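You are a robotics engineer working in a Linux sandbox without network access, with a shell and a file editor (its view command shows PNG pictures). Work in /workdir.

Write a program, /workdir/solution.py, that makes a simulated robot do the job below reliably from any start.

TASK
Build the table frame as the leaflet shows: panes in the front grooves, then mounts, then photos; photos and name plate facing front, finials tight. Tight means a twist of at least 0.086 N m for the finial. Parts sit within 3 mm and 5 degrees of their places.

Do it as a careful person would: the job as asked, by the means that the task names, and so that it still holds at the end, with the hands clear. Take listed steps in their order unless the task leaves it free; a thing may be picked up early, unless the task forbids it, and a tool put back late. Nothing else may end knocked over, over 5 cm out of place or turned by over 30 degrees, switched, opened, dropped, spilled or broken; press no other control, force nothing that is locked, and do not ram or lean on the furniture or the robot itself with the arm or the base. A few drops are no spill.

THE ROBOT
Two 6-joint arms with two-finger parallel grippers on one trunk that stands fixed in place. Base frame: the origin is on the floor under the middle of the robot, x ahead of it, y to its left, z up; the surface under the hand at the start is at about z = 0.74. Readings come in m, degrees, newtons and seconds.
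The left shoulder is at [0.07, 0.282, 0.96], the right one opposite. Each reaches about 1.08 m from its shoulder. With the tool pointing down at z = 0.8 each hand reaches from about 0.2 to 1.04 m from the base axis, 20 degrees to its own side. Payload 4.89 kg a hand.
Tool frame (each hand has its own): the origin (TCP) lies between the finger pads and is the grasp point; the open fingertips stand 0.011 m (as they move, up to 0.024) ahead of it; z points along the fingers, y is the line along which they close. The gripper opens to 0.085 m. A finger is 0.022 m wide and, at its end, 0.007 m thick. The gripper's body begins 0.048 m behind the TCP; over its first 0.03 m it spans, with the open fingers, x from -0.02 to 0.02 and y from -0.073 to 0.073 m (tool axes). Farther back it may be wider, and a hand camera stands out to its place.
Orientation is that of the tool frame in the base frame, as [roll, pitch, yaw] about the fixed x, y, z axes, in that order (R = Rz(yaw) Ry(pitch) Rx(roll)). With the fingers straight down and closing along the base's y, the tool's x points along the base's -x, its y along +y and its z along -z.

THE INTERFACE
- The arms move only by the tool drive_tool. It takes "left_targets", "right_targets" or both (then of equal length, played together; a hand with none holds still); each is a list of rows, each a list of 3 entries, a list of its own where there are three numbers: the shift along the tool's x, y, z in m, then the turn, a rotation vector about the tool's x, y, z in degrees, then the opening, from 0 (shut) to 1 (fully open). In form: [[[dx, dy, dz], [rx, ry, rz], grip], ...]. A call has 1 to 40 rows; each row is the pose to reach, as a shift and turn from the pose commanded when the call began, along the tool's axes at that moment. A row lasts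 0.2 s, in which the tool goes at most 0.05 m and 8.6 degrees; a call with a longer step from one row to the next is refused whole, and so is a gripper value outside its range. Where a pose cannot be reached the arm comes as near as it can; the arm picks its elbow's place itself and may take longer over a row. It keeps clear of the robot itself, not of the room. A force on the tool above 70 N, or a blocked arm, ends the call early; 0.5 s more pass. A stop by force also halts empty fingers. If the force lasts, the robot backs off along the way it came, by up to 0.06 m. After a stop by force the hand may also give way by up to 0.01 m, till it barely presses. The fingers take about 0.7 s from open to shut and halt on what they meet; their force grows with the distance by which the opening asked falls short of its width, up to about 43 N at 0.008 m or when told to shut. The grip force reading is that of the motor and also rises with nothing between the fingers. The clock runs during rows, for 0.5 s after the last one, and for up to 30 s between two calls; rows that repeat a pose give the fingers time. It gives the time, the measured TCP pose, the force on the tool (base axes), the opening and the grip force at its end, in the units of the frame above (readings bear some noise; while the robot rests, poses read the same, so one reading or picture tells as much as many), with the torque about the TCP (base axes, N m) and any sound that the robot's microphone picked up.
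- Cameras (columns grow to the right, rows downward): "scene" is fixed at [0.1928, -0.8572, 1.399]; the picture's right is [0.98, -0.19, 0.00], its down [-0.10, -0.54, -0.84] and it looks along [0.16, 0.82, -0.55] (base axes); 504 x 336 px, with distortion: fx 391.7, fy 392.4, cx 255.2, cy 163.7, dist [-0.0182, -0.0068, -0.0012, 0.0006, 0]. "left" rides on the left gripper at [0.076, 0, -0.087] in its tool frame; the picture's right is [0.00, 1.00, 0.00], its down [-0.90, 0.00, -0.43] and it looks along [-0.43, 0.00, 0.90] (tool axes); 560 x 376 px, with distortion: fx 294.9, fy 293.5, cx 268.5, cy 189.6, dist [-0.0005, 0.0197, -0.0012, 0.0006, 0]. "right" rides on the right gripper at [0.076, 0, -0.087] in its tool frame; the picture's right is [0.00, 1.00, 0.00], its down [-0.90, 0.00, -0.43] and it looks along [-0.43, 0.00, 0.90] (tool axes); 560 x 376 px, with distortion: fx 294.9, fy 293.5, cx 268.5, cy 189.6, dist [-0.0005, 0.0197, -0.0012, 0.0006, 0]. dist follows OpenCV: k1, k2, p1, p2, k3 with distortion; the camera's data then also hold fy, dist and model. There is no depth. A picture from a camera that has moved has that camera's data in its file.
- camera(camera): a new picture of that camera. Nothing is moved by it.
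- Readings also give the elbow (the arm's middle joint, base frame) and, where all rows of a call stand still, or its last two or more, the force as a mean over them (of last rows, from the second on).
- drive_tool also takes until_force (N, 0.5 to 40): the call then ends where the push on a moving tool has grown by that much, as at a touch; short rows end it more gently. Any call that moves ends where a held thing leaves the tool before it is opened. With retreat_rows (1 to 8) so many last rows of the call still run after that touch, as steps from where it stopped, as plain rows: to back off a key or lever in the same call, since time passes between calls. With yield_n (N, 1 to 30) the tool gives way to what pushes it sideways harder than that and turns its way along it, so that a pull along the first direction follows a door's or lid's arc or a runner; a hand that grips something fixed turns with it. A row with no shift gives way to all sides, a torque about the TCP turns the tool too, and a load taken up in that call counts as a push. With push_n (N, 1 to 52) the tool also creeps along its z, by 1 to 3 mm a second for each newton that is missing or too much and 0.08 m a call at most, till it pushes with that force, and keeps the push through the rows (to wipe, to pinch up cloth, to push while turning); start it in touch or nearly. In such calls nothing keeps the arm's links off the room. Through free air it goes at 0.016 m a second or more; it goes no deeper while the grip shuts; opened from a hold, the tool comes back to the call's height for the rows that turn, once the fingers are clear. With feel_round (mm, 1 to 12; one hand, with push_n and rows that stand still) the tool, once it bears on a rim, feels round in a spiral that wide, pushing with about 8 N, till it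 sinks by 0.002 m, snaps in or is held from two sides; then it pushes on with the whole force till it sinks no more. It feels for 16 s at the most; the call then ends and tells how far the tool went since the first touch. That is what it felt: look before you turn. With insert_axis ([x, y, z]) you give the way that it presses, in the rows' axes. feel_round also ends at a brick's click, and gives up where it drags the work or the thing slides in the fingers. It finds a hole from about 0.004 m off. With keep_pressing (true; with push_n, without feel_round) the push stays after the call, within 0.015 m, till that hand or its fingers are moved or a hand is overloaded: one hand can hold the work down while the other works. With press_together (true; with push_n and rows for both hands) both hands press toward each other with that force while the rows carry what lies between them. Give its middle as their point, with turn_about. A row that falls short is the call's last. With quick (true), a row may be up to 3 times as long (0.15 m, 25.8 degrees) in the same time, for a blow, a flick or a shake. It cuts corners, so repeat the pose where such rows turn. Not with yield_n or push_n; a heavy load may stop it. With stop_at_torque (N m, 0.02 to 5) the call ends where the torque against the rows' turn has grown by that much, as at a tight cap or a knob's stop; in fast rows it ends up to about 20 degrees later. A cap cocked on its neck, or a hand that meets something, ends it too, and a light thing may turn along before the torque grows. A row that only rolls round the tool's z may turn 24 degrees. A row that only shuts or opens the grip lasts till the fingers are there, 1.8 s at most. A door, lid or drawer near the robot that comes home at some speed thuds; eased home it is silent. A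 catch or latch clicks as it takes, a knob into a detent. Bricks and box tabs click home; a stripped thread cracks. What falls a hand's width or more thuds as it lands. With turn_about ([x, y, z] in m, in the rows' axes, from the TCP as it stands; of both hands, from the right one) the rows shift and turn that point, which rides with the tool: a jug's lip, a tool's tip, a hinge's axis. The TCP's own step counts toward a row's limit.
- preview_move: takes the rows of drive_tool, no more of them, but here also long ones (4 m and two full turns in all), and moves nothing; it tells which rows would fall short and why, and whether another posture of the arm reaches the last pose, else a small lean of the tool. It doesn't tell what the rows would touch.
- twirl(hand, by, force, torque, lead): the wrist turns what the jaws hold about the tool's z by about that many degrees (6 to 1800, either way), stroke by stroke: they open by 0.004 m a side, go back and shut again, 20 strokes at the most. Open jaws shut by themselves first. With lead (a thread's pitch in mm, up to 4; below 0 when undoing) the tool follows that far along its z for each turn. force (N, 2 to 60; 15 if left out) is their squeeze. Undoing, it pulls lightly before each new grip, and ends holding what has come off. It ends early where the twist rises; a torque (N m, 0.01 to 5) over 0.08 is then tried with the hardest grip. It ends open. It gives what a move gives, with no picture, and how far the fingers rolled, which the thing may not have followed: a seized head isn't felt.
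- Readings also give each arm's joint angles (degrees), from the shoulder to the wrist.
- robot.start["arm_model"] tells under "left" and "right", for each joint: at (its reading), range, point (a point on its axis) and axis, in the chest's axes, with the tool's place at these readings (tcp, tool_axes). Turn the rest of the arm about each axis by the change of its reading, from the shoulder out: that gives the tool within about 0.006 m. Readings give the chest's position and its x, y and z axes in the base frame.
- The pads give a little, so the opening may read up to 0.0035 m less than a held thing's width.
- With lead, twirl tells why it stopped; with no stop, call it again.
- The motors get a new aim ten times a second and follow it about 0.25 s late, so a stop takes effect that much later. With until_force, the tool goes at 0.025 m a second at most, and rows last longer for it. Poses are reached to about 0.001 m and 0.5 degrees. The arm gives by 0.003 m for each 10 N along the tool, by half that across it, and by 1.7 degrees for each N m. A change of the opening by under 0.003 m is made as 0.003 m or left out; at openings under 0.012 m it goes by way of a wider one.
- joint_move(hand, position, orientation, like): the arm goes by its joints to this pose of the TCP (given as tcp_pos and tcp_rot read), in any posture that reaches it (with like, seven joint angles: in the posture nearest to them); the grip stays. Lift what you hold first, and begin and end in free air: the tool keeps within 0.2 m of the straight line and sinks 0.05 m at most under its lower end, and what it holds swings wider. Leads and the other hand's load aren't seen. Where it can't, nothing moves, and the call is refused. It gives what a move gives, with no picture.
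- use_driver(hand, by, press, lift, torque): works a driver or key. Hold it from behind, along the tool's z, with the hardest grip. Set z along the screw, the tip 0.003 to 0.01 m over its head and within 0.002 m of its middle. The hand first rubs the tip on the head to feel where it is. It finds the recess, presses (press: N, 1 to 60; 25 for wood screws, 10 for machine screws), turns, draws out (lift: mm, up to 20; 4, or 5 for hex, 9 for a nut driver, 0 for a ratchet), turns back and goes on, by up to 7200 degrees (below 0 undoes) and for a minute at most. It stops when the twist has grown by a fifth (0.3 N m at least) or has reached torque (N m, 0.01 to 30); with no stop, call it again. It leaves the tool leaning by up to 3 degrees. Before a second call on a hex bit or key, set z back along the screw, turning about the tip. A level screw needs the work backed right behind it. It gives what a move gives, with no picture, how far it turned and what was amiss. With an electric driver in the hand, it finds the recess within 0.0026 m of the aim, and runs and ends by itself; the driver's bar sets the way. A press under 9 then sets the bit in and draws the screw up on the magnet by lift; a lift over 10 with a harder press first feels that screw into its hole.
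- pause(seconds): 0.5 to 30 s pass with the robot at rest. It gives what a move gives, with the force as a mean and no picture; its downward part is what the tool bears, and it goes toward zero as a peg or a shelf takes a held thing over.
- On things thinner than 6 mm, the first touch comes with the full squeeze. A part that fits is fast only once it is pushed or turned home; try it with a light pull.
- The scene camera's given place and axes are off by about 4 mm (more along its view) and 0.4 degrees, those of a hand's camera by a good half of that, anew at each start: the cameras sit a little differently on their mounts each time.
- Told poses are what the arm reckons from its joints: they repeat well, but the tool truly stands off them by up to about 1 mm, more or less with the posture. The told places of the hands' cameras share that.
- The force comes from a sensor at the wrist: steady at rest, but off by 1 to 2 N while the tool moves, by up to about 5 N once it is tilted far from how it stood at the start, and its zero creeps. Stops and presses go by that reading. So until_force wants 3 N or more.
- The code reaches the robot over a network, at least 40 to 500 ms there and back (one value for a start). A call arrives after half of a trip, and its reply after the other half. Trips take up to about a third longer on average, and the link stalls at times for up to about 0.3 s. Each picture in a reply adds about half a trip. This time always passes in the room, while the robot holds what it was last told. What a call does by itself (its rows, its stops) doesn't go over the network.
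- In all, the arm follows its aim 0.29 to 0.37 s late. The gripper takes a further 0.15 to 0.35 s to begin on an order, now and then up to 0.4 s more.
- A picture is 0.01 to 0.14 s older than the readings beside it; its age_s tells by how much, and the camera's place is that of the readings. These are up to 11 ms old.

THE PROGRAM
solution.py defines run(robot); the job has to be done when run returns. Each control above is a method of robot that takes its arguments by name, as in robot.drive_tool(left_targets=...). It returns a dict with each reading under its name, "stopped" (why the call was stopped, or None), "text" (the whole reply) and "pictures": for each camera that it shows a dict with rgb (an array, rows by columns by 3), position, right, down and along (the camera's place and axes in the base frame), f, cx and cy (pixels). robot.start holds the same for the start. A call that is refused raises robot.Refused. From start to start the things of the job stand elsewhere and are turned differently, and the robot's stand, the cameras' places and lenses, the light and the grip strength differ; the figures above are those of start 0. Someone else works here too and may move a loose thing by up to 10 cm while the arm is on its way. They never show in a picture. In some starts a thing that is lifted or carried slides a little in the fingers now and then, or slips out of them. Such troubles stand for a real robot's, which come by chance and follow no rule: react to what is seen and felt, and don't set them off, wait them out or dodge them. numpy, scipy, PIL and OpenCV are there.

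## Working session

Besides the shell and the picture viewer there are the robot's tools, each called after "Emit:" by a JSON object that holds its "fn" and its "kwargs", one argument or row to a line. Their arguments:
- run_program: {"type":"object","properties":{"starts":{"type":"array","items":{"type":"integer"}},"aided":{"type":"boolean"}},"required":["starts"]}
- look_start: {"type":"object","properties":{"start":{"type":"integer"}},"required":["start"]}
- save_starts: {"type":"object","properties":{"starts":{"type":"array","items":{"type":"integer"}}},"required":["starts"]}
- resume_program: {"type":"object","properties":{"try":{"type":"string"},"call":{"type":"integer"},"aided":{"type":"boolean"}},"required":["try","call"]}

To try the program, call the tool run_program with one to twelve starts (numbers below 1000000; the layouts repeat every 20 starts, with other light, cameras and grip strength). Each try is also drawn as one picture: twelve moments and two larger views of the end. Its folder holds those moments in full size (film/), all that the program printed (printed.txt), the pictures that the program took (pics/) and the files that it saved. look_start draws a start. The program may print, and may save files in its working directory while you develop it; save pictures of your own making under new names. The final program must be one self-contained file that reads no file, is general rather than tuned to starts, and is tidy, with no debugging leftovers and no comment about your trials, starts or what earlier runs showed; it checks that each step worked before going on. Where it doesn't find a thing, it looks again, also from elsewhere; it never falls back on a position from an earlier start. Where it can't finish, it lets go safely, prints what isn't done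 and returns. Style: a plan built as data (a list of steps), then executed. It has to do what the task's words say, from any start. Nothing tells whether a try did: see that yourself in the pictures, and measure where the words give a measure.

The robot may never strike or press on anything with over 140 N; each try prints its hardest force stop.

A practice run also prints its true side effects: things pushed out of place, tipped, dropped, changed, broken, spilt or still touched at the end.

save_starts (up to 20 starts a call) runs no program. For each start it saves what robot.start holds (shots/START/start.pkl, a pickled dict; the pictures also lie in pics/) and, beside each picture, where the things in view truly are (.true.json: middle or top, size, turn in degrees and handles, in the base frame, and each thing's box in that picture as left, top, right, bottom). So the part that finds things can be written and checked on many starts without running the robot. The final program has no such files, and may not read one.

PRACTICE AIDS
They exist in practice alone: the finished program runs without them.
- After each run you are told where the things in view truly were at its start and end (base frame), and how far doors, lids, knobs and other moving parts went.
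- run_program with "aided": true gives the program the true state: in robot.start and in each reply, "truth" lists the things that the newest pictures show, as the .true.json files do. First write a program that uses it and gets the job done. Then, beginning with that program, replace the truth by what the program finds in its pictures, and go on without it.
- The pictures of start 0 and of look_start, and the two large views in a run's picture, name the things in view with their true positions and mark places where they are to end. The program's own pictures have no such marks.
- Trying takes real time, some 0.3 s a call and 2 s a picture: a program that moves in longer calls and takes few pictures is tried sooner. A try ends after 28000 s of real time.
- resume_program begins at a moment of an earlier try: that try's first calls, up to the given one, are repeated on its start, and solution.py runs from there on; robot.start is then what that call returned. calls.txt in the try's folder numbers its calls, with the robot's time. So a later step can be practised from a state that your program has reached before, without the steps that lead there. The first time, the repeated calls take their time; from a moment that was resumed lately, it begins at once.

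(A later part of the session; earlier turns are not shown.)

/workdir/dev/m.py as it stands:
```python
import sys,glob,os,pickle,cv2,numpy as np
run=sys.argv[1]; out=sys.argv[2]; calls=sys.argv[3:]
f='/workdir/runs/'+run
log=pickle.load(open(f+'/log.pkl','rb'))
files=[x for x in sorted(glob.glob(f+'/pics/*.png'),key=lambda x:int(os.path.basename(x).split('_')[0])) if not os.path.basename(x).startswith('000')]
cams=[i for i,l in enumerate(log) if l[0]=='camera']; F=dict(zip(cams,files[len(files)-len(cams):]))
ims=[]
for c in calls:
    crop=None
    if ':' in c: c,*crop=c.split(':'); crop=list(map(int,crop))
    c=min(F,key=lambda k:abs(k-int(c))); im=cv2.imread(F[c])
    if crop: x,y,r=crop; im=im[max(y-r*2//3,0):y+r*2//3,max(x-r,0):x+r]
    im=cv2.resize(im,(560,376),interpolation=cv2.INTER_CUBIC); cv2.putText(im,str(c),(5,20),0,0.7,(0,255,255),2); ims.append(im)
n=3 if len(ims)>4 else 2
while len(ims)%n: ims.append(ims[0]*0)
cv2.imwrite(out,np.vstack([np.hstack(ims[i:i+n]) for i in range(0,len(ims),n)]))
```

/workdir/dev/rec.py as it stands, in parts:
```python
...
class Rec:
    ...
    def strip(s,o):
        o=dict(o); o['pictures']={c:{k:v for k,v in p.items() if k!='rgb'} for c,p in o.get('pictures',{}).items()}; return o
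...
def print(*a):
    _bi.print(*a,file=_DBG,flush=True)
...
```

```bash
cd /workdir && sed -n 187,380p runs/022_start143/dbg.txt | cut -c1-220 | grep -v VIEWS | awk 'NR<75 || NR>112'
```

```text
STEP 16 finial 2 [3] 577
  inspect finial 0.72 [-162.97  -80.27  -14.32] [-0.07 -0.16  0.11 -0.   -0.   -0.  ]
  room 3.0 right [   0.      0.     15.21  127.28 -127.28   -0.  ] (34, 21) [ 0.  0. -1.]
  take finial 0.0 [-0.21  0.28 -0.61  0.2  -0.2   0.  ] [-0.5  0.4  0.2] 28.3
finial 3: the fingers did not get hold of the finial
  guess 0.08 [ 0.29 -0.07 -0.1  -0.17  0.17  0.01]
  finials [(0.85, 0, 50, 156, 0), (0.85, -115, -101, -15, 0), (0.79, -156, -197, -19, 89)]
  sought finial [-115.08 -100.76  -14.8 ] [0. 0. 0.] True
  room 3.0 right [   0.      0.     15.21  127.28 -127.28   -0.  ] (34, 21) [ 0.  0. -1.]
  take finial 20.7 [ 0.38  0.36 -0.28  0.    0.1  -0.  ] [-0.3  0.  -0.5] 35.7
  gripped 618
  DROP finial [-115.52 -100.86   20.9 ]
finial 3: dropped
  guess 0.1 [ 0.02 -0.07  0.03 -0.01  0.05  0.  ]
  finials [(0.81, 0, 50, 156, 0), (0.8, -116, -101, -15, 0), (0.8, -156, -197, -19, 89)]
  sought finial [-115.53 -100.7   -14.71] [-0.  0.  0.] True
  room 3.0 right [   0.      0.     15.21  127.28 -127.28   -0.  ] (34, 21) [ 0.  0. -1.]
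  take finial 20.7 [ 0.94  0.71 -0.1  -0.    0.4  -0.  ] [ 0.3  0.5 -0.4] 35.0
  gripped 652
  lifted 654 20.7 [-0.6  0.7 -0.8] [  0.54   1.11 -80.    -0.     0.4   -0.  ]
  watch 0.69 [ 0.01 -0.16  0.22 -0.08 -0.    0.  ] 20.7 658
  steady 0 False [ 0.4   0.22  0.36  0.22 -0.05 -0.08]
  on stud [ 0.47  0.02  6.06  0.22  0.05 -0.08]
  twirl [ -0.89  -0.     2.8   -0.32  -1.09 179.4 ] None
  twirl [  0.92  -0.01   3.6    0.63  -1.25 179.79] None
     #666 twirl r t=2042 [ 462.8 -101.5  953.9] [179.8, -0.3, 169.2] F [-0.7, 0.4, -0.3] w 0.0308 fingers rolled: 317.0 | stopped: the twist at the wrist rose to the torque asked for
  twirl [ -0.08  -0.21   4.7   -0.07   0.17 100.8 ] the twist at the wrist rose to the torque asked for
  confirm finial 0.88 [-0.34 -0.45  0.33  0.19  0.04 -0.03] 671 2050.9
STEP 17 finial 3 [23] 671
  inspect finial 0.82 [-155.76 -197.27  -19.27] [-0.72  0.15 -0.2  -0.53 -0.   -0.  ]
  room 3.0 left [ -18.23   -0.      5.8  -151.81   -0.    -96.71] (33, 21) [ 0.42 -0.   -0.91]
finial 4: the left arm did not get where it was sent (out of reach)
  guess 0.7 [ 0.22 -0.29  0.62 -0.   -0.35  0.53]
  sought finial [-156.37 -196.97  -19.49] [ 126.83   -1.04 -127.61] False
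  inspect finial 0.82 [-155.77 -197.37  -19.01] [-0.48  0.4  -0.6  -1.02  0.35 -0.53]
  room 3.0 left [ -18.23   -2.2     5.51 -140.8    11.81  -89.7 ] (39, 21) [ 0.41 -0.1  -0.91]
finial 4: the left arm did not get where it was sent (out of reach)
  guess 0.75 [ 0.17 -0.28  0.53  0.59  0.2   0.46]
  sought finial [-156.3  -197.09  -19.18] [ 127.27   -0.48 -126.81] False
  inspect finial 0.8 [-155.68 -197.31  -19.2 ] [ 0.02  0.22 -0.63 -0.3  -0.2  -0.46]
  room 3.0 right [ -17.91   -0.     -2.7  -127.28   -0.   -127.28] (33, 21) [ 0.  0. -1.]
  take finial 20.4 [ 0.62 -0.06 -0.18 -0.    0.   -0.08] [-0.9  0.6 -0.8] 36.1
  gripped 726
  lifted 728 20.400000000000002 [-0.4  0.1 -0.7] [  0.52  -0.36 -80.08  -0.     0.    -0.08]
  stand -89.99999582510806 -65.0 [   2.08    0.     18.1  -127.28   -0.   -127.28] [-115.    -76.14   -5.79]
     #729 drive r t=2186 [ 322.4 -204.2 1023.2] [166.2, -21.6, 154.2] F [-1.2, 0.5, 0.2] w 0.0272 heard: thud, thud
  DROP finial [-145.11 -146.81  225.72]
finial 4: dropped
  guess 0.09 [-0.19 -0.12  0.15 -0.08 -0.1   0.01]
  finials []
  found [('name p', 0.85, -163, 0, 0)]
  found [('name p', 0.88, -163, 0, 0)]
  guess 0.1 [ 0.14  0.21 -0.12 -0.69 -0.39 -0.02]
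  finials [(0.81, 0, 50, 156, 0), (0.78, 0, 151, 156, 0), (0.76, 0, -51, 156, 0)]
  guess 0.11 [-0.01  0.09  0.06 -0.1   0.09 -0.01]
  finials []
  guess 0.08 [-0.07 -0.07  0.06 -0.27  0.05  0.  ]
  finials []
  guess 0.19 [-3.01 -4.14  0.51  0.03 -2.21  0.02]
  finials [(0.76, 0, 50, 156, 0), (0.76, 0, -51, 156, 0), (0.75, 0, 151, 156, 0), (0.56, -161, 25, -15, 0), (0.55, -168, -26, -20, 89)]
  sought finial [-161.1    25.31  -14.54] [0. 0. 0.] True
  room 3.0 left [  0.     0.    15.21 127.28 127.28   0.  ] (34, 21) [ 0.  0. -1.]
  take finial 18.4 [ 1.23 -1.71  1.18  0.2   0.4   0.2 ] [-1.2  0.3  0.8] 36.3
  gripped 874
finial 4: the finial slipped out of the fingers
  guess 0.21 [-1.16 -8.11  0.13 -0.1  -0.44 -0.02]
  finials [(0.82, 0, 151, 155, 0), (0.8, 0, 50, 156, 0), (0.76, 0, -51, 155, 0)]
  found [('finial', 0.59, -144, 3, 89), ('name p', 0.6, -142, 6, 0)]
  inspect finial 0.49 [-143.34    2.83  -19.31] [-0.27 -0.68 -0.1   0.34  0.   -0.  ]
  room 3.0 left [-18.23   2.2    5.51 140.8   11.81  89.7 ] (39, 21) [ 0.04 -0.42 -0.91]
  take finial 10.0 [-4.39 -0.34 -6.2  -0.72 -0.31  0.81] [-2.7 -1.5 17.1] 35.8
finial 4: the fingers did not get hold of the finial
  guess 0.54 [-0.17  0.04  0.07 -1.3   1.81  0.4 ]
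  finials [(0.79, 0, 50, 156, 0), (0.76, 0, 151, 156, 0), (0.73, 0, -51, 155, 0)]
  take finial 0.0 [-0.4   0.09 -0.04 -0.1  -0.1  -0.  ] [ 1.1  0.9 -1. ] 28.8
finial 4: the fingers did not get hold of the finial
  GAVE UP the finial could not be fitted in 12 attempts
STEP 18 name plate 0 [2] 1211
  inspect name plate 0.36 [-138.09    4.39  -30.05] [ 3.69 -2.09 -0.17 -0.   -0.   -0.47]
name plate 1: the name plate is no longer where it was
  found [('name p', 0.66, -140, 3, 0)]
  inspect name plate 0.39 [-138.04    3.78  -30.18] [ 2.05  0.91 -0.12 -0.   -0.   -0.69]
name plate 1: the name plate is no longer where it was
  found [('name p', 0.64, -140, 2, 0)]
  inspect name plate 0.42 [-138.59    4.32  -29.67] [ 1.55  2.02  0.19  0.   -0.    0.  ]
name plate 1: the name plate is no longer where it was
  found [('name p', 0.51, -129, 2, 0)]
  inspect name plate 0.34 [-134.84    4.65  -29.71] [-6.13  2.24  0.01  0.    0.    4.33]
name plate 1: the name plate is no longer where it was
  found []
  found []
  guess 0.09 [-0.21 -0.3  -0.08  0.56  0.4  -0.04]
  locate name plate 80 [1.43 1.43 1.16 1.02 0.92 0.77] [338.55 -46.74 754.33  -0.27 -92.47  -0.  ]
  sought name plate [-123.33    3.12  -29.  ] [ -0.13 -90.    -0.13] True
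  room 3.0 left [ 14.96   0.    15.    -0.   -90.    -0.  ] (82, 70.0) [ 0. -0. -1.]
  take name plate 70.0 [ 0.27  0.3  -0.84 -0.    0.    0.33] [0.8 1.1 3.8] 36.0
  gripped 1362
  DROP name plate [-123.13    3.22   -0.9 ]
name plate 1: dropped
  guess 0.09 [ 0.03  0.51 -0.16  0.07  0.11 -0.33]
  locate name plate 80 [1.43 1.41 1.41 1.17 0.97 0.96] [309.2  -46.49 753.26   0.88  89.14  -0.66]
  sought name plate [-122.7     2.85  -29.  ] [ -0.77 -90.    -0.77] True
  room 3.0 left [ 14.96   0.    15.    -0.   -90.    -0.  ] (82, 70.0) [-0. -0. -1.]
  take name plate 69.2 [ 0.99 -0.37 -1.54  0.   -0.2   0.22] [0.1 2.1 4.3] 35.6
  gripped 1397
  lifted 1399 69.5 [ 1.5  1.4 -0.8] [  1.4    0.12 -80.64   0.    -0.2    0.22]
  watch 0.91 [ 0.1  -0.04 -1.43  0.07  0.49 -0.03] 69.5 1403
  watch 0.88 [-0.21  0.06 -0.46 -0.01 -0.51 -0.05] 69.5 1408
  examine [0.   0.02 0.   0.45] [-17.83   0.03  16.68  -0.02  90.18  -0.11]
  hand over [  0.    -8.7   -2.3   35.18  35.18 -84.92] (8, 2.0) [ 413.7   -42.59 1156.33  126.51  -52.51   21.68]
  take name plate 2.0 [ 0.37 -0.06 -0.56  0.29  0.   -0.07] [-1.1  3.4 -0.3] 28.9
  hand over [ -6.24   0.    31.45   0.   158.     0.  ] (85, 70) [ 426.71  -64.33 1142.28 -102.23   59.36   38.14]
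name plate 1: the left arm did not get where it was sent (out of reach)
  watch 0.74 [ 0.1  -0.43 -0.55  1.57  0.1  -0.18] 2.0 1435
  watch 0.61 [-0.07  0.19 -0.8  -1.51  0.25  0.26] 2.0 1440
  examine [0.   0.1  0.25 0.  ] [ -7.05   0.03  -4.76 -35.41 -34.83  84.88]
  hand over [  0.   -31.3   -2.3  -35.18 -35.18 -84.92] (14, 2.0) [ 421.89  -66.86 1132.08 -100.65  101.03   41.86]
  take name plate 2.0 [-0.07 -1.01 -0.14  0.13 -0.16 -0.18] [-0.1  1.9  0.3] 29.1
  hand over [ -6.24   0.    31.45   0.   158.     0.  ] (85, 70) [ 419.67  -27.93 1159.33   65.2  -112.26   72.07]
  take name plate 70.0 [-0.16 -0.04 -0.93 -0.24  0.45 -0.02] [-1.7  3.1 -1.1] 35.7
  watch 0.96 [ 0.21  0.09  0.21  0.03 -0.71  0.04] 70.0 1467
  steady 5 False [-0.08  0.04 -0.62 -0.01  0.06  0.38]
  probe (0, 0) True [-0.13  0.24  9.19 -0.01 -0.04  0.38] [0.4 1.  0.3]
  watch 0.9 [ 0.42 -0.1  -0.08 -0.03 -0.24  0.02] 70.0 1479
  steady 0 False [-0.17 -0.05 -0.36  0.12  0.2  -0.01]
  probe (0, 0) True [-0.17  0.05  9.24  0.12  0.2  -0.01] [0.4 1.2 0.7]
  watch 0.92 [-0.17 -0.03  0.16  0.05 -0.08  0.  ] 70.0 1486
  steady 1 False [-0.31 -0.14  0.34 -0.43 -0.15 -0.18]
  probe (0.5, 0) False [ 0.78  0.26  1.74 -0.43 -0.15 -0.18] [ 0.5  1.6 -0.6]
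  lower [ 0.44  0.   -0.15 -0.15 -0.25 -0.28] [1.1 1.3 0.5]
  confirm name plate 0.9 [-0.02  0.16  0.71 -0.19  0.02 -0.29] 1498 4168.8
```

```bash
cd /workdir && sed -n 107,140p runs/022_start142/dbg.txt | cut -c1-260; sed -n 639,655p runs/022_start142/dbg.txt | cut -c1-200; sed -n 496,520p runs/022_start140/dbg.txt | cut -c1-200
```

```text
STEP 9 mount 2 [19] 361
  inspect mount 0.82 [ 99.57 365.32 -29.9 ] [-0.35  0.69 -0.18  0.   -0.   -0.33]
  room 3.0 left [  0.     0.   135.01 127.28 127.28   0.  ] (20, 2.6) [ 0. -0. -1.]
  take mount 2.5 [ 0.32  0.16 -0.25 -0.19 -0.1   0.02] [0.  0.1 0.6] 17.4
     #371 drive l t=699 [ 463.6 -200.5 1097.8] [-179.8, 0.1, 89.9] F [0.5, 0.1, 0.2] w 0.0099 heard: thud
  DROP mount [   0.88 -101.07  181.  ]
mount 3: dropped
  VIEWS 'mount' [378, 380, 382, 385, 387, 389, 391, 393, 395]
  guess 0.39 [ 0.91  0.   12.15 -0.1  -0.43  0.01]
  guess 0.0 [0. 0. 0. 0. 0. 0.]
  locate mount 80 [1.07 1.04 0.97 0.94 0.94 0.91] [ 465.71 -101.56  917.37 -178.92   -0.18   -0.48]
  sought mount [4.15 0.58 8.85] [ 1.08 -0.31  0.12] True
  room 3.0 left [  0.     0.   135.01 127.28 127.28   0.  ] (20, 2.6) [ 0.01  0.02 -1.  ]
  take mount 12.4 [ 0.39  0.23  1.09 -0.2   0.22  0.12] [ 0.1 -0.1  2.8] 23.0
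  gripped 401
  lifted 403 12.399999999999999 [-0.2 -0.6 -2.2] [  1.26   0.75 -77.11  -0.09   0.02   0.02]
     #404 drive l t=785 [ 461.9  -99.5 1152.3] [-180.0, -0.3, 90.1] F [0.2, -0.1, -1.2] w 0.0124 heard: thud, thud
  watch 0.41 [ 0.1  12.83 -9.67 -3.32  0.07  0.15] 12.4 407
mount 3: the mount cannot be made out in the hand
  watch 0.41 [-0.32 14.82 -9.5  -0.2   0.07 -0.17] 12.4 415
mount 3: the mount cannot be made out in the hand
  watch 0.38 [-0.05 15.29 -9.94 -1.17  0.04  0.16] 12.4 423
mount 3: the mount cannot be made out in the hand
  VIEWS 'mount' [435, 437, 439, 441, 443, 445]
  guess 0.47 [ 0.   -0.07 12.27 -0.05 -0.04  0.07]
  locate mount 80 [1.18 1.14 0.94 0.85 0.85 0.81] [ 674.31  246.92  824.45  -12.18 -120.51  -20.97]
  sought mount [110.95 390.01 -20.42] [ 18.02  57.42 -10.47] True
  room 3.0 left [ -5.66   0.   133.55 116.4  116.4   20.53] (21, 2.6) [-0.57  0.32 -0.76]
     #446 drive l t=888 [ 665.6  216.8 1034.8] [-146.4, -14.8, 78.0] F [0.8, 1.8, -1.4] w 0.0217 the left wrist leant on something, up to 351 N | stopped in row 8 (left hand): the arm was blocked
mount 3: the left arm did not get where it was sent (stopped in row 8 (left hand): the arm was blocked; the commanded pose is now the measured one)
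     #447 drive l t=891 [ 664.   207.4 1057.9] [-145.9, -14.7, 77.8] F [1.1, 1.7, -1.8] w 0.0217 the left wrist leant on something, up to 69 N | stopped in row 6 (left hand): the arm was blocked
  VIEWS 'mount' [452, 454, 456, 458, 460, 462]
  guess 0.47 [-0.09 -0.14 12.25 -0.12  0.02  0.05]
  locate mount 80 [1.21 0.93 0.9  0.88 0.85 0.78] [573.38 290.27 761.32  17.9   57.63 -10.81]
STEP 18 name plate 0 [24] 2113
  inspect name plate 0.75 [-163.28    0.23  -29.87] [-0.41  0.05  0.1   0.   -0.    0.03]
  room 3.0 left [ -6.24   0.    31.45   0.   158.     0.  ] (85, 70) [ 0.37  0.   -0.93]
  take name plate 70.1 [-0.09  0.25 -0.27  0.03  0.3  -0.17] [ 1.4 -1.1  1.7] 22.9
  watch 0.66 [ 0.35 -0.11 -0.12  0.13 -0.32 -0.07] 70.1 2126
  steady 0 False [-0.14 -0.11  0.76 -0.01 -0.3   0.06]
  DROP name plate [-27.75  -0.42  -5.54]
name plate 1: dropped
  VIEWS 'name plate' [2136, 2138, 2140, 2142, 2144, 2147, 2149, 2151, 2153, 2155, 2157]
  guess 0.89 [ 0.4   0.2  -0.2   0.04 -1.06  0.39]
  guess 0.35 [ 2.87 -0.25 -0.16 -0.33 -3.46  0.02]
  locate name plate 80 [1.07 0.7 ] [ 558.99 -187.52  755.35  -73.86   -7.4   162.34]
  sought name plate [ 96.74 -87.79 -26.19] [  4.9  -48.89  -1.54] True
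  GAVE UP the name plate lies where the fingers cannot get at it
STEP 18 name plate 0 [11] 2378
  inspect name plate 0.26 [-166.31   -1.22  -29.86] [-3.59 -1.02  0.    0.    0.   -7.5 ]
name plate 1: the name plate is no longer where it was
  found []
  found []
  VIEWS 'name plate' [2436, 2438, 2440, 2442, 2444, 2447, 2449, 2451, 2453, 2455, 2457]
  guess 0.11 [-0.04  0.51  0.2   0.03  0.04 -0.04]
  locate name plate 80 [1.54 1.19 1.14 1.08 0.96 0.95] [337.9  -34.78 753.16  -3.81 -90.34  -3.4 ]
  sought name plate [-154.05   17.67  -29.  ] [ 3.6  89.95 -3.6 ] True
  room 2.6 left [-22.62 -20.    15.    69.28  69.28  69.28] (42, 30.0) [ 0. -0. -1.]
  take name plate 0.0 [-0.94 -0.68 -2.75 -0.1   0.1  -0.19] [-3.6 -0.1  8.1] 19.0
name plate 1: the fingers did not get hold of the name plate
  VIEWS 'name plate' [2469, 2471, 2473, 2475, 2477, 2480, 2482, 2484, 2486, 2488, 2490]
  guess 0.1 [ 0.06 -0.23 -0.14  0.6   0.1  -0.21]
  locate name plate 80 [1.54 1.14 1.1  0.95 0.89 0.8 ] [337.83 -35.79 753.04  -4.98 -90.09  -5.08]
  sought name plate [-154.03   17.6   -29.  ] [ 5.03 89.9  -5.03] True
  room 2.7 left [-22.62 -20.    15.   -69.28  69.28 -69.28] (42, 30.0) [-0. -0. -1.]
  take name plate 0.0 [-0.72 -0.23 -2.45  0.2  -0.1  -0.01] [ 0.1 -1.2  9.5] 19.2
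name plate 1: the fingers did not get hold of the name plate
  VIEWS 'name plate' [2501, 2503, 2505, 2507, 2509, 2513, 2515, 2517, 2519, 2521, 2523]
  guess 0.1 [ 0.17  0.25  0.08 -0.32 -0.21 -0.15]
  locate name plate 80 [1.53 1.52 1.52 1.13 0.96 0.87] [ 337.44  -37.29  753.1  -121.45   12.59  120.43]
  sought name plate [-153.95   18.97  -29.  ] [ 9.39 89.64 -9.39] True
  GAVE UP the name plate lies where the fingers cannot get at it
```

```bash
cd /workdir && cat > dev/t46.py <<'E'
import re,glob
for f in sorted(glob.glob('/workdir/runs/0[12]*/dbg.txt')):
    L=open(f).read().split('\n')
    for i,l in enumerate(L):
        if 'DROP' in l:
            nx=next((x for x in L[i+1:i+12] if 'sought' in x or x.startswith('STEP')),'(not found)')
            j=next((k for k in range(i+2,len(L)) if L[k].startswith('STEP')),len(L))
            n=sum(bool(re.match(r'^[a-z ]+ \d: ',x)) for x in L[i+2:j]); g=any('GAVE' in x for x in L[i:j])
            print(f.split('/')[-2],re.sub(r'\s+',' ',l.strip()[5:]),'->',re.sub(r'\s+',' ',re.sub(r'sought [a-z ]+','',nx.strip()))[:60],n,'GAVE UP'*g)
E
python3 dev/t46.py | sed -E 's/\.[0-9]+//g' | sort -k2,2 -s | cut -c1-130; python3 dev/m.py 022_start142 v/a.png 378 380 382 387 391 395
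```

```text
012_start2 boat photo [ 5 -100 143] -> (not found) 0 
012_start3 boat photo [ 6 -0 158] -> (not found) 0 
012_start6 boat photo [ 6 0 158] -> (not found) 0 
012_start8 boat photo [ 5 0 157] -> (not found) 0 
022_start140 boat photo [ 70 -357 9] -> [ 70 -357 -30] [-0 -0 -0] False 0 
014_start15 double post [ -7 -84 201] -> (not found) 7 GAVE UP
014_start16 double post [ -8 -82 200] -> [ -28 -143 9] [-19 115 115] True 0 
014_start17 double post [ -8 -83 201] -> [ -26 -163 20] [ 0 0 179] True 0 
014_start18 double post [ 0 -49 201] -> [ -17 -138 20] [ 0 -0 -175] True 1 
014_start19 double post [ 0 -50 200] -> [ -16 -129. 20] [ -0 -0 -174] True 0 
014_start2 double post [ 0 -50 201] -> [ -22 -140 20] [-0 0 -4] True 1 
022_start141 double post [ 0 -50 32] -> [ 0 -50 0] [-0 0 -1] True 0 
014_start16 end post [-132 -241 201] -> [-151 -221 -5] [-103 -36 -100] True 0 
014_start16 end post [ 0 152 31] -> [ 0 152. 0] [ 0 -0 -0] True 0 
014_start17 end post [-139 -246 201] -> [-145 -250 -9] [0. 0 0] False 0 
014_start17 end post [ 0 151 31] -> [ 0 152 0] [ 0 -0. -0] True 0 
014_start18 end post [-137 -245 201. ] -> [-173 -227 -19] [ 102 10 -136] True 3 
014_start18 end post [ 0 151 32] -> [ 0 151 0] [ 0 -0 -0] True 0 
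014_start19 end post [-132 -242 200] -> [ 0 -49 -11] [ -0 -0 178] True 0 
014_start19 end post [ 0 151 31] -> [ -2 153 14] [-4 -8 -0] True 0 
014_start2 end post [-139 -245 200] -> [-144 -250 -9] [-0 0 -0] False 0 
014_start2 end post [ -1 151 99] -> (not found) 0 
022_start140 end post [-145 -250 166] -> [-144 -250 -9] [-0 -0 0] False 0 
022_start140 end post [-144 249 166] -> [-144 249 -9] [ 0 0 -0] False 0 
022_start141 end post [ -90 -213 201] -> (not found) 0 
022_start143 end post [-145 -249 201] -> [ 3 -40 99] [-64 167 0] True 1 
014_start16 finial [ 0 50 197] -> STEP 18 name plate 0 [10] 659 6 GAVE UP
014_start17 finial [ 0 51 174] -> (not found) 7 GAVE UP
015_start102 finial [ 0 49 173 ] -> [-162 -140 -14] [-0. 0. 0.] True 6 GAVE UP
015_start102 finial [ 1 151 173] -> [ -4 142 155 ] [-0. -0. 0.] True 0 
015_start104 finial [-174 122 20] -> [202 379 -19] [-61 73 61] True 1 
015_start106 finial [-163 -139 25] -> [-162 -139 -15] [-0 -1 0] False 0 
022_start140 finial [-162 80 25] -> (not found) 0 
022_start140 finial [-172 -68 38 ] -> [-190 -74 -19] [ 31 85 -31 ] True 0 
022_start140 finial [-174 -143 52] -> [-125 64 -19] [ -0. -180. -0.] True 0 
022_start140 finial [-159 23 45] -> [-147 22 -20] [-60 74 60] True 10 GAVE UP
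022_start142 finial [ 0 50 165 ] -> [ -0 50 155] [ 1 -0 0] True 11 GAVE UP
022_start142 finial [-163 -80 25] -> [-162 -80 -15] [-0 -0 0] False 0 
022_start142 finial [ 0 -50 165] -> [ 0 -50 155] [ 0 0 -0] True 11 GAVE UP
022_start143 finial [ 0 150 164] -> [ 0 151 162] [ 0 -0 -0] True 0 
022_start143 finial [-115 -100 20 ] -> [-115 -100 -14] [-0. 0. 0.] True 0 
022_start143 finial [-145 -146 225] -> (not found) 9 GAVE UP
012_start2 hill photo [ -36 -294 181] -> (not found) 0 
012_start3 hill photo [ -39 -331 181 ] -> (not found) 0 
012_start6 hill photo [ -40 -332 180] -> (not found) 0 
012_start8 hill photo [ -36 -293 181] -> (not found) 0 
014_start16 hill photo [-11 -55 181] -> [ -89 -160 -8 ] [ 67 67 -47] True 0 
014_start17 hill photo [ -31 -253 180] -> [ -45 -373 -30] [-0 0 0] False 0 
014_start18 hill photo [ -9 -56 179] -> [ -33 -341 -29] [-0 54 -0] True 1 
014_start19 hill photo [ -5 -17 180] -> [ -12 -285 13] [-72 -0 1] True 0 
014_start2 hill photo [ -9 -55 179] -> [ 13 -348 -18] [-69 64 54] True 1 
022_start140 hill photo [ 7 101 159] -> [ 7 101 0] [ 0 0 -0] True 0 
022_start142 hill photo [ -45 -371 10. ] -> [ -44 -371 -29] [-0 -0 0] False 0 
012_start3 mount [ -0 101 158 ] -> (not found) 0 
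012_start3 mount [ 100 -240 -0] -> (not found) 0 
012_start3 mount [ 66 209 181] -> (not found) 0 
014_start16 mount [ 86 -206 181] -> [0 1 0] [-0 2 0 ] True 0 
014_start17 mount [ 85 -206 180 ] -> [0 2 0] [-0 2 0] True 0 
014_start18 mount [ 85 -205 181] -> [ 1 4 -0] [0 2 0] True 1 GAVE UP
014_start19 mount [ 71 -171 180] -> [ 3 -0 0] [0 1 0 ] True 1 
014_start2 mount [ 85 -205 181] -> [130 -49 -29] [ 68 -69 68] True 0 GAVE UP
022_start140 mount [ 0 101 180 ] -> [ 62 185 -30] [ 1 -24 8] True 0 
022_start142 mount [ 60 187 180] -> [ 99 249 -29] [-0 1 0] True 0 
022_start142 mount [ 0 -101 181. ] -> [4 0 8] [ 1 -0 0] True 10 
022_start143 mount [ 100 -240 10] -> [ 100 -240 -29] [ 0 -1 -0] False 0 
014_start16 name plate [-27 -1 12] -> [-56 17 -10] [ 61 46 -31] True 7 GAVE UP
015_start100 name plate [-163 -0 10] -> [-137 2 -28] [ -0 -62 -0] True 2 
015_start102 name plate [-163 0 9] -> [-136 -0 -28 ] [ 0 -63 -0] True 11 GAVE UP
015_start104 name plate [-27 0 12] -> [-73 -22 -14] [ 74 51 -47] True 0 
015_start106 name plate [-162 -0 9 ] -> [-163 3 -30] [-0 -0 0] True 0 
015_start108 name plate [-27 -0 12 ] -> [-70 1 -29] [-0 86 0] True 0 GAVE UP
022_start142 name plate [-27 -0 -5] -> [ 96 -87 -26] [ 4 -48 -1] True 0 GAVE UP
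022_start143 name plate [-123 3 -0 ] -> [-122 2 -29. ] [ -0 -90. -0] True 1 
012_start3 pane [ -6 101 157] -> (not found) 0 
012_start3 pane [ -6 0 157 ] -> (not found) 0 
014_start16 pane [-27 108 179] -> [-35 156 11] [ 87 22 -22] True 0 GAVE UP
014_start17 pane [-27 109 181] -> [-3 -0 0] [-0 1 0] True 7 GAVE UP
014_start19 pane [-19 73 181 ] -> [-2 -2 0] [0 1 0 ] True 1 GAVE UP
014_start2 pane [-26 109 180] -> [ 129 -176 -28] [-69 -67 -69] True 0 GAVE UP
022_start142 pane [-74 366 181] -> [ 54 366 -6] [ -2 -90 2] True 4 GAVE UP
015_start102 rail [-103 0 29] -> [-102 0 -29] [-0 -0 0] False 0 
015_start104 rail [-85 37 29] -> [-81 37 -30] [ 0 -1 3] True 2 GAVE UP
015_start106 rail [-114 -82 -0] -> [-115 -81 -29] [-0 0 -0] True 0 
015_start108 rail [-120 51 29] -> [-119 51 -30] [-0 0 -1] False 0 
022_start140 rail [-102 -0 29] -> [-103 -0 -30] [ 0 -0 -0] False 0 
022_start142 rail [-103 0 29] -> [-103 -0 -30] [ 0 -0 0] False 0 
022_start143 rail [ 0 -0 149] -> [ 0 -0 128 ] [ 0 -0 -0] True 0 
012_start3 sunset photo [ 6 -100 157] -> (not found) 0 
022_start140 sunset photo [ -96 -261 180] -> [-141 -369 -28] [-1 78 0] True 0 
022_start142 sunset photo [ 6 -101 157] -> [ 7 -101 0. ] [ 0 -0 -0 ] True 0 
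```

View /workdir/v/a.png

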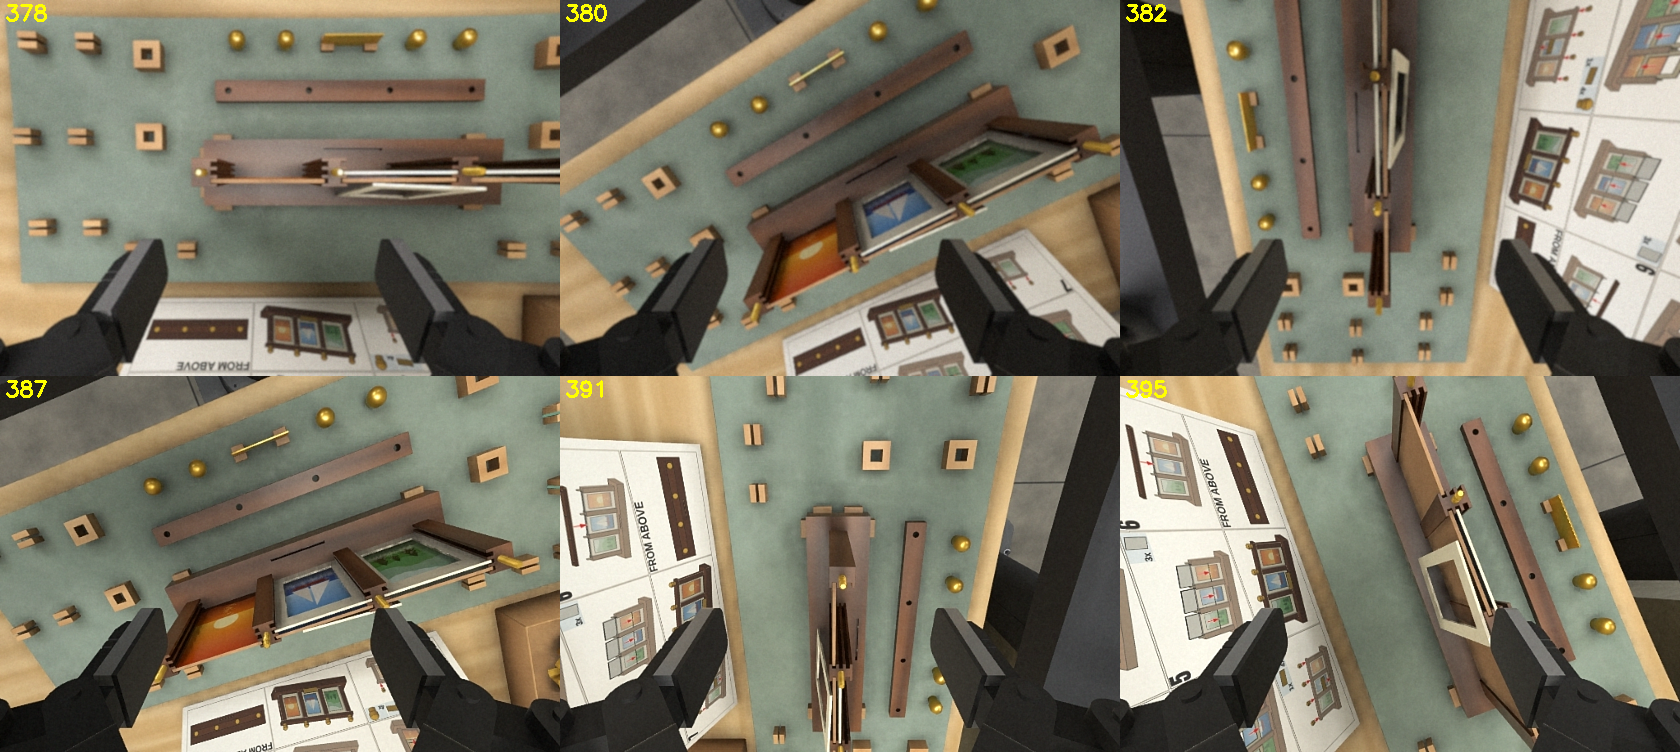

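```bash
cd /workdir && cat dev/cases.py | head -50; ls -t dev/*.py | head -20; grep -l "locate" dev/*.py; for f in runs/01[4-9]*/dbg.txt runs/02*/dbg.txt; do n=$(grep -c "  locate" $f); [ $n -gt 0 ] && echo -n "$(basename $(dirname $f)):$n "; done
```

```text
exec(open('/workdir/dev/h.py').read())
import re,ast
TR={'double post':'double grooved post','end post':'end post','pane':'small pane','mount':'small window mount','rail':'top rail'}
def cases(pat):
    for f in sorted(glob.glob('/workdir/runs/'+pat)):
        run=f.split('/')[-1]; log,files,S,dbg=rundata(run)
        seeks=[s for s in S if str(s[0]).startswith('seek')]
        for m in re.finditer(r"VIEWS '([a-z ]+)' (\[.*\])",dbg):
            calls=ast.literal_eval(m.group(2))
            if not calls: continue
            tag=[s for s in seeks if s[1]<calls[0]][-1][0]
            yield run,tag,m.group(1),calls
def truth_of(cell,kind,pics):
    out={}
    for p in pics:
        for t in p.truth or []:
            if t['name']==TR.get(kind,kind) and 'centre' in t: out[tuple(np.round(t['centre'],3))]=t
    known=[b.pose(mm(0,0,SIZES[b.name][2]/2)) for b in [*cell.built.values(),*cell.loose] if b.name==kind]
    return [np.array(k) for k in out if all(np.linalg.norm(np.array(k)-q)>0.004 for q in known)]
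if __name__=='__main__':
    for run,tag,kind,calls in cases(sys.argv[1]):
        cell=load(run,tag); P=[pic(cell,c) for c in calls]
        print(run,tag,kind,len(calls),'last',cell.offset(cell.fallen[0].pose).round() if cell.fallen else None,[cell.offset(Pose(t)).round() for t in truth_of(cell,kind,P)])
dev/t46.py
dev/e9.py
dev/t45.py
dev/t44.py
dev/t43.py
dev/t42.py
dev/e12.py
dev/e11.py
dev/t41.py
dev/t40.py
dev/m.py
dev/e10.py
dev/t37.py
dev/t36.py
dev/rec.py
dev/t35.py
dev/t34.py
dev/t33.py
dev/t32.py
dev/t29.py
dev/t24.py
dev/t29.py
014_start16:5 014_start17:1 014_start18:8 014_start19:5 014_start2:12 015_start100:1 015_start102:9 015_start104:2 015_start106:2 015_start108:1 016_start108:4 017_start108:3 018_start127:1 022_start140:5 022_start141:12 022_start142:17 022_start143:4 
```

```bash
cd /workdir && cat dev/t29.py; for p in '014*' '015*[0248]' 015_start106 018_start127 '022*'; do timeout 500 python3 dev/cases.py "$p" 2>&1 | grep -v finial | cut -c1-150; done
```

```text
exec(open('/workdir/dev/cases.py').read().split("if __name__")[0])
exec(open('/workdir/src/h_steps.py').read()); 
import builtins
last=None
for run,tag,kind,calls in cases(sys.argv[1]):
    if len(sys.argv)>2 and not re.search(sys.argv[2],run+tag+kind): continue
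    cell=load(run,tag)
    if not cell.fallen: continue
    if last!=run: F=first(cell); last=run
    cell.first_pictures=F
    P=[pic(cell,c) for c in calls]; part=cell.fallen[0]
    step=[s for s in PLAN if s.kind==kind and (s.kind,s.place) not in cell.built]
    seat=seat_for(cell,kind,step[0].place) if step else None
    T=truth_of(cell,kind,P)
    cell.tour=lambda *a: {1:P,-1:[]}
    out=[]; print=lambda *a: out.append(' '.join(str(x) for x in a))
    t=time.time(); ok=cell.seek(part,seat); print=builtins.print
    err=min([np.linalg.norm(x-part.middle)*1000 for x in T],default=-1)
    print(run[4:],tag,kind,'OK' if ok and 0<=err<3 else 'BAD' if ok else 'MISS',round(err,1),[cell.offset(Pose(t)).round().astype(int).tolist() for t in T][:2],'g',[o.split()[1] for o in out if 'guess' in o],[re.search(r'\[.*?\]',o).group(0) for o in out if 'locate' in o],round(time.time()-t),flush=True)
014_start16 seek67 double post 11 last [ -8. -83. 201.] [array([-29., -81.,  10.])]
014_start16 seek150 end post 6 last [-132. -242.  201.] [array([-104., -180.,   -6.])]
014_start16 seek248 end post 6 last [  0. 152.  31.] [array([  0., 152.,  63.])]
014_start16 seek275 hill photo 11 last [-11. -56. 181.] [array([ -74., -222.,  -10.])]
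014_start16 seek444 mount 6 last [  87. -206.  182.] [array([  34., -236.,  -11.])]
014_start16 seek521 pane 11 last [-28. 109. 180.] [array([-36.,  92.,  10.])]
014_start16 seek673 name plate 11 last [-28.  -1.  12.] [array([-51.,   4.,  -7.])]
014_start16 seek738 name plate 6 last [-38. 376. -16.] [array([-26., 386., -29.])]
014_start17 seek67 double post 11 last [ -9. -83. 201.] [array([ -26., -163.,   83.])]
014_start17 seek159 end post 6 last [-139. -246.  201.] [array([-145., -250.,   53.])]
014_start17 seek236 end post 6 last [  1. 152.  32.] [array([  0., 152.,  63.])]
014_start17 seek262 hill photo 6 last [ -45. -372.   10.] [array([ -45., -372.,   33.])]
014_start17 seek288 hill photo 6 last [ -32. -253.  181.] [array([ -45., -374.,   33.])]
014_start17 seek413 mount 6 last [  86. -206.  181.] [array([  98., -345.,   14.])]
014_start17 seek521 pane 11 last [-27. 109. 181.] [array([-42., 124.,   4.])]
014_start17 seek552 pane 11 last [-3. -0.  0.] [array([-42., 124.,   3.])]
014_start18 seek67 double post 11 last [  0. -50. 202.] [array([ -18., -138.,   83.])]
014_start18 seek101 double post 6 last [ -18. -139.   56.] [array([ -18., -139.,   83.])]
014_start18 seek183 end post 6 last [-138. -246.  201.] [array([-233., -239.,   -2.]), array([-234., -239.,   -2.])]
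014_start18 seek207 end post 6 last [-175. -225.   25.] [array([-236., -238.,   -1.])]
014_start18 seek237 end post 6 last [-58. 418.  88.] [array([-75., 489., -32.])]
014_start18 seek260 end post 6 last [-127.  524.   35.] [array([-83., 490., -32.])]
014_start18 seek361 end post 6 last [  1. 152.  33.] [array([  0., 152.,  63.])]
014_start18 seek388 hill photo 11 last [ -9. -56. 180.] [array([  18., -341.,    8.])]
014_start18 seek523 mount 6 last [100. 245.  11.] [array([ 99., 239.,  34.])]
014_start18 seek550 mount 6 last [  86. -205.  181.] [array([100., 239.,  33.]), array([ 133., -261.,  -29.])]
014_start18 seek605 mount 11 last [-0.  0. 18.] [array([100., 239.,  33.]), array([ 133., -261.,  -29.])]
014_start19 seek67 double post 11 last [  1. -51. 201.] [array([ -17., -129.,   83.])]
014_start19 seek162 end post 6 last [-133. -242.  201.] [array([-160., -245.,   63.])]
014_start19 seek255 end post 6 last [  0. 152.  32.] [array([-11., 158.,  77.]), array([-159., -245.,   63.])]
014_start19 seek342 hill photo 11 last [ -6. -17. 181.] [array([ -13., -224.,   32.])]
014_start19 seek499 mount 6 last [  71. -171.  181.] [array([ 120., -251.,  -19.])]
014_start19 seek546 mount 11 last [ 1. -0.  0.] [array([ 120., -251.,  -19.])]
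014_start19 seek631 pane 11 last [-20.  73. 182.] [array([-48., 274., -11.])]
014_start19 seek667 pane 11 last [ 83.  -1. 228.] [array([-48., 274., -11.])]
014_start2 seek67 double post 11 last [  0. -51. 201.] [array([ -23., -140.,   83.])]
014_start2 seek103 double post 11 last [  1.   1. 234.] [array([  1., -92.,  10.])]
014_start2 seek187 end post 6 last [-139. -246.  201.] [array([-145., -250.,   53.])]
014_start2 seek263 end post 6 last [-145.  250.   30.] [array([-145.,  255.,   53.])]
014_start2 seek311 end post 6 last [ -1. 151. 100.] [array([112., 178., -11.])]
014_start2 seek378 end post 11 last None [array([112., 178., -11.])]
014_start2 seek402 end post 6 last None [array([112., 178., -11.])]
014_start2 seek415 end post 6 last None [array([112., 178., -11.])]
014_start2 seek428 end post 11 last None [array([112., 178., -11.])]
014_start2 seek516 hill photo 11 last [ -9. -56. 180.] [array([  23., -285.,  -19.])]
014_start2 seek547 hill photo 6 last [  14. -349.  -18.] [array([  23., -284.,  -19.])]
014_start2 seek710 mount 6 last [  85. -206.  181.] [array([ 130., -113.,  -29.])]
014_start2 seek787 pane 12 last [-27. 109. 181.] [array([-46., 102.,  21.])]
015_start100 seek574 name plate 11 last [-163.   -0.   10.] [array([-150.,    3.,  -23.])]
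015_start102 seek405 rail 11 last [-103.    1.   30.] [array([-103.,   -0.,  -24.])]
015_start102 seek952 name plate 11 last [-164.    0.   10.] [array([-150.,   -0.,  -23.])]
015_start102 seek1061 name plate 6 last [-31. 541.  -6.] [array([-14., 578., -41.])]
015_start102 seek1081 name plate 6 last [ -3. 568. -39.] [array([ -0., 567., -41.])]
015_start102 seek1101 name plate 6 last [ 12. 558. -39.] [array([ 11., 560., -41.])]
015_start102 seek1121 name plate 6 last [ 24. 552. -39.] [array([ 18., 558., -41.])]
015_start102 seek1141 name plate 6 last [ 32. 552. -40.] [array([ 38., 551., -41.])]
015_start102 seek1161 name plate 6 last [ 52. 547. -40.] [array([ 47., 549., -41.])]
015_start102 seek1181 name plate 6 last [ 61. 544. -40.] [array([ 65., 543., -41.])]
015_start102 seek1201 name plate 6 last [ 79. 537. -40.] [array([ 70., 542., -41.])]
015_start104 seek392 rail 12 last [-85.  37.  30.] [array([-82.,  37., -24.])]
015_start104 seek431 rail 12 last [-79.  37. 207.] [array([-75.,  35., -24.])]
015_start104 seek469 rail 12 last [-75.  35. -30.] [array([-67.,  36., -24.])]
015_start104 seek804 name plate 11 last [-28.   0.  12.] [array([-72., -37., -14.])]
015_start108 seek387 rail 12 last [-120.   51.   30.] [array([-120.,   51.,  -24.])]
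015_start108 seek621 name plate 11 last [-27.  -0.  12.] [array([-55.,   2., -29.])]
015_start106 seek383 rail 11 last [-103.    0.  -30.] [array([-113.,  -82.,  -24.])]
015_start106 seek417 rail 11 last [-114.  -82.   -0.] [array([-115.,  -82.,  -24.])]
015_start106 seek636 name plate 11 last [-163.   -1.   10.] [array([-163.,    3.,  -15.])]
018_start127 seek269 mount 11 last [ 39. -96. 181.] []
022_start140 seek90 end post 6 last [-145. -250.  167.] []
022_start140 seek172 end post 6 last [-145.  250.  167.] []
022_start140 seek223 hill photo 11 last [  7. 101. 159.] []
022_start140 seek259 boat photo 6 last [  70. -358.   10.] []
022_start140 seek310 sunset photo 6 last [ -97. -262.  181.] []
022_start140 seek394 mount 11 last [  0. 101. 181.] []
022_start140 seek624 rail 11 last [-103.   -0.   30.] []
022_start140 seek2433 name plate 11 last None []
022_start140 seek2467 name plate 11 last [-154.   18.  -29.] []
022_start140 seek2499 name plate 11 last [-154.   18.  -29.] []
022_start141 seek64 double post 11 last [  1. -50.  32.] []
022_start141 seek101 end post 6 last [ -90. -213.  201.] []
022_start141 seek220 end post 11 last None []
022_start141 seek244 end post 6 last None []
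022_start141 seek266 end post 11 last [25. 28. 86.] []
022_start141 seek298 end post 12 last [-150.   34.  244.] []
022_start141 seek331 end post 6 last [  18. -167.  -20.] []
022_start141 seek351 end post 6 last [-187. -100.  140.] []
022_start141 seek419 end post 11 last None []
022_start141 seek443 end post 6 last None []
022_start141 seek465 end post 11 last [-1. 67. -7.] []
022_start141 seek544 end post 11 last None []
022_start141 seek568 end post 6 last None []
022_start142 seek169 hill photo 6 last [ -46. -372.   10.] []
022_start142 seek253 sunset photo 9 last [   6. -102.  158.] []
022_start142 seek287 mount 6 last [ 61. 188. 181.] []
022_start142 seek376 mount 9 last [   1. -101.  181.] []
022_start142 seek433 mount 6 last [100. 365.  -1.] []
022_start142 seek450 mount 6 last [111. 390. -20.] []
022_start142 seek467 mount 6 last [111. 390. -20.] []
022_start142 seek484 mount 6 last [111. 390. -21.] []
022_start142 seek501 mount 6 last [111. 390. -20.] []
022_start142 seek518 mount 6 last [111. 390. -20.] []
022_start142 seek537 mount 6 last [112. 390. -21.] []
022_start142 seek611 pane 12 last [ -6. 102.   0.] []
022_start142 seek644 pane 9 last [   1. -100.  133.] []
022_start142 seek681 pane 6 last [-75. 366. 182.] []
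022_start142 seek698 pane 6 last [ 55. 366.  -6.] []
022_start142 seek715 pane 6 last [ 56. 366.  -9.] []
022_start142 seek732 pane 6 last [ 55. 366.  -7.] []
022_start142 seek771 pane 11 last [-7.  0. -0.] []
022_start142 seek853 pane 11 last None []
022_start142 seek895 rail 11 last [-104.    0.   30.] []
022_start142 seek2134 name plate 11 last [-28.  -0.  -6.] []
022_start143 seek88 end post 6 last [-145. -250.  201.] []
022_start143 seek108 end post 11 last [  4. -41.  99.] []
022_start143 seek326 mount 6 last [ 100. -240.   10.] []
022_start143 seek482 rail 11 last [  0.  -0. 149.] []
022_start143 seek1332 name plate 11 last None []
022_start143 seek1368 name plate 11 last [-123.    3.   -1.] []
```

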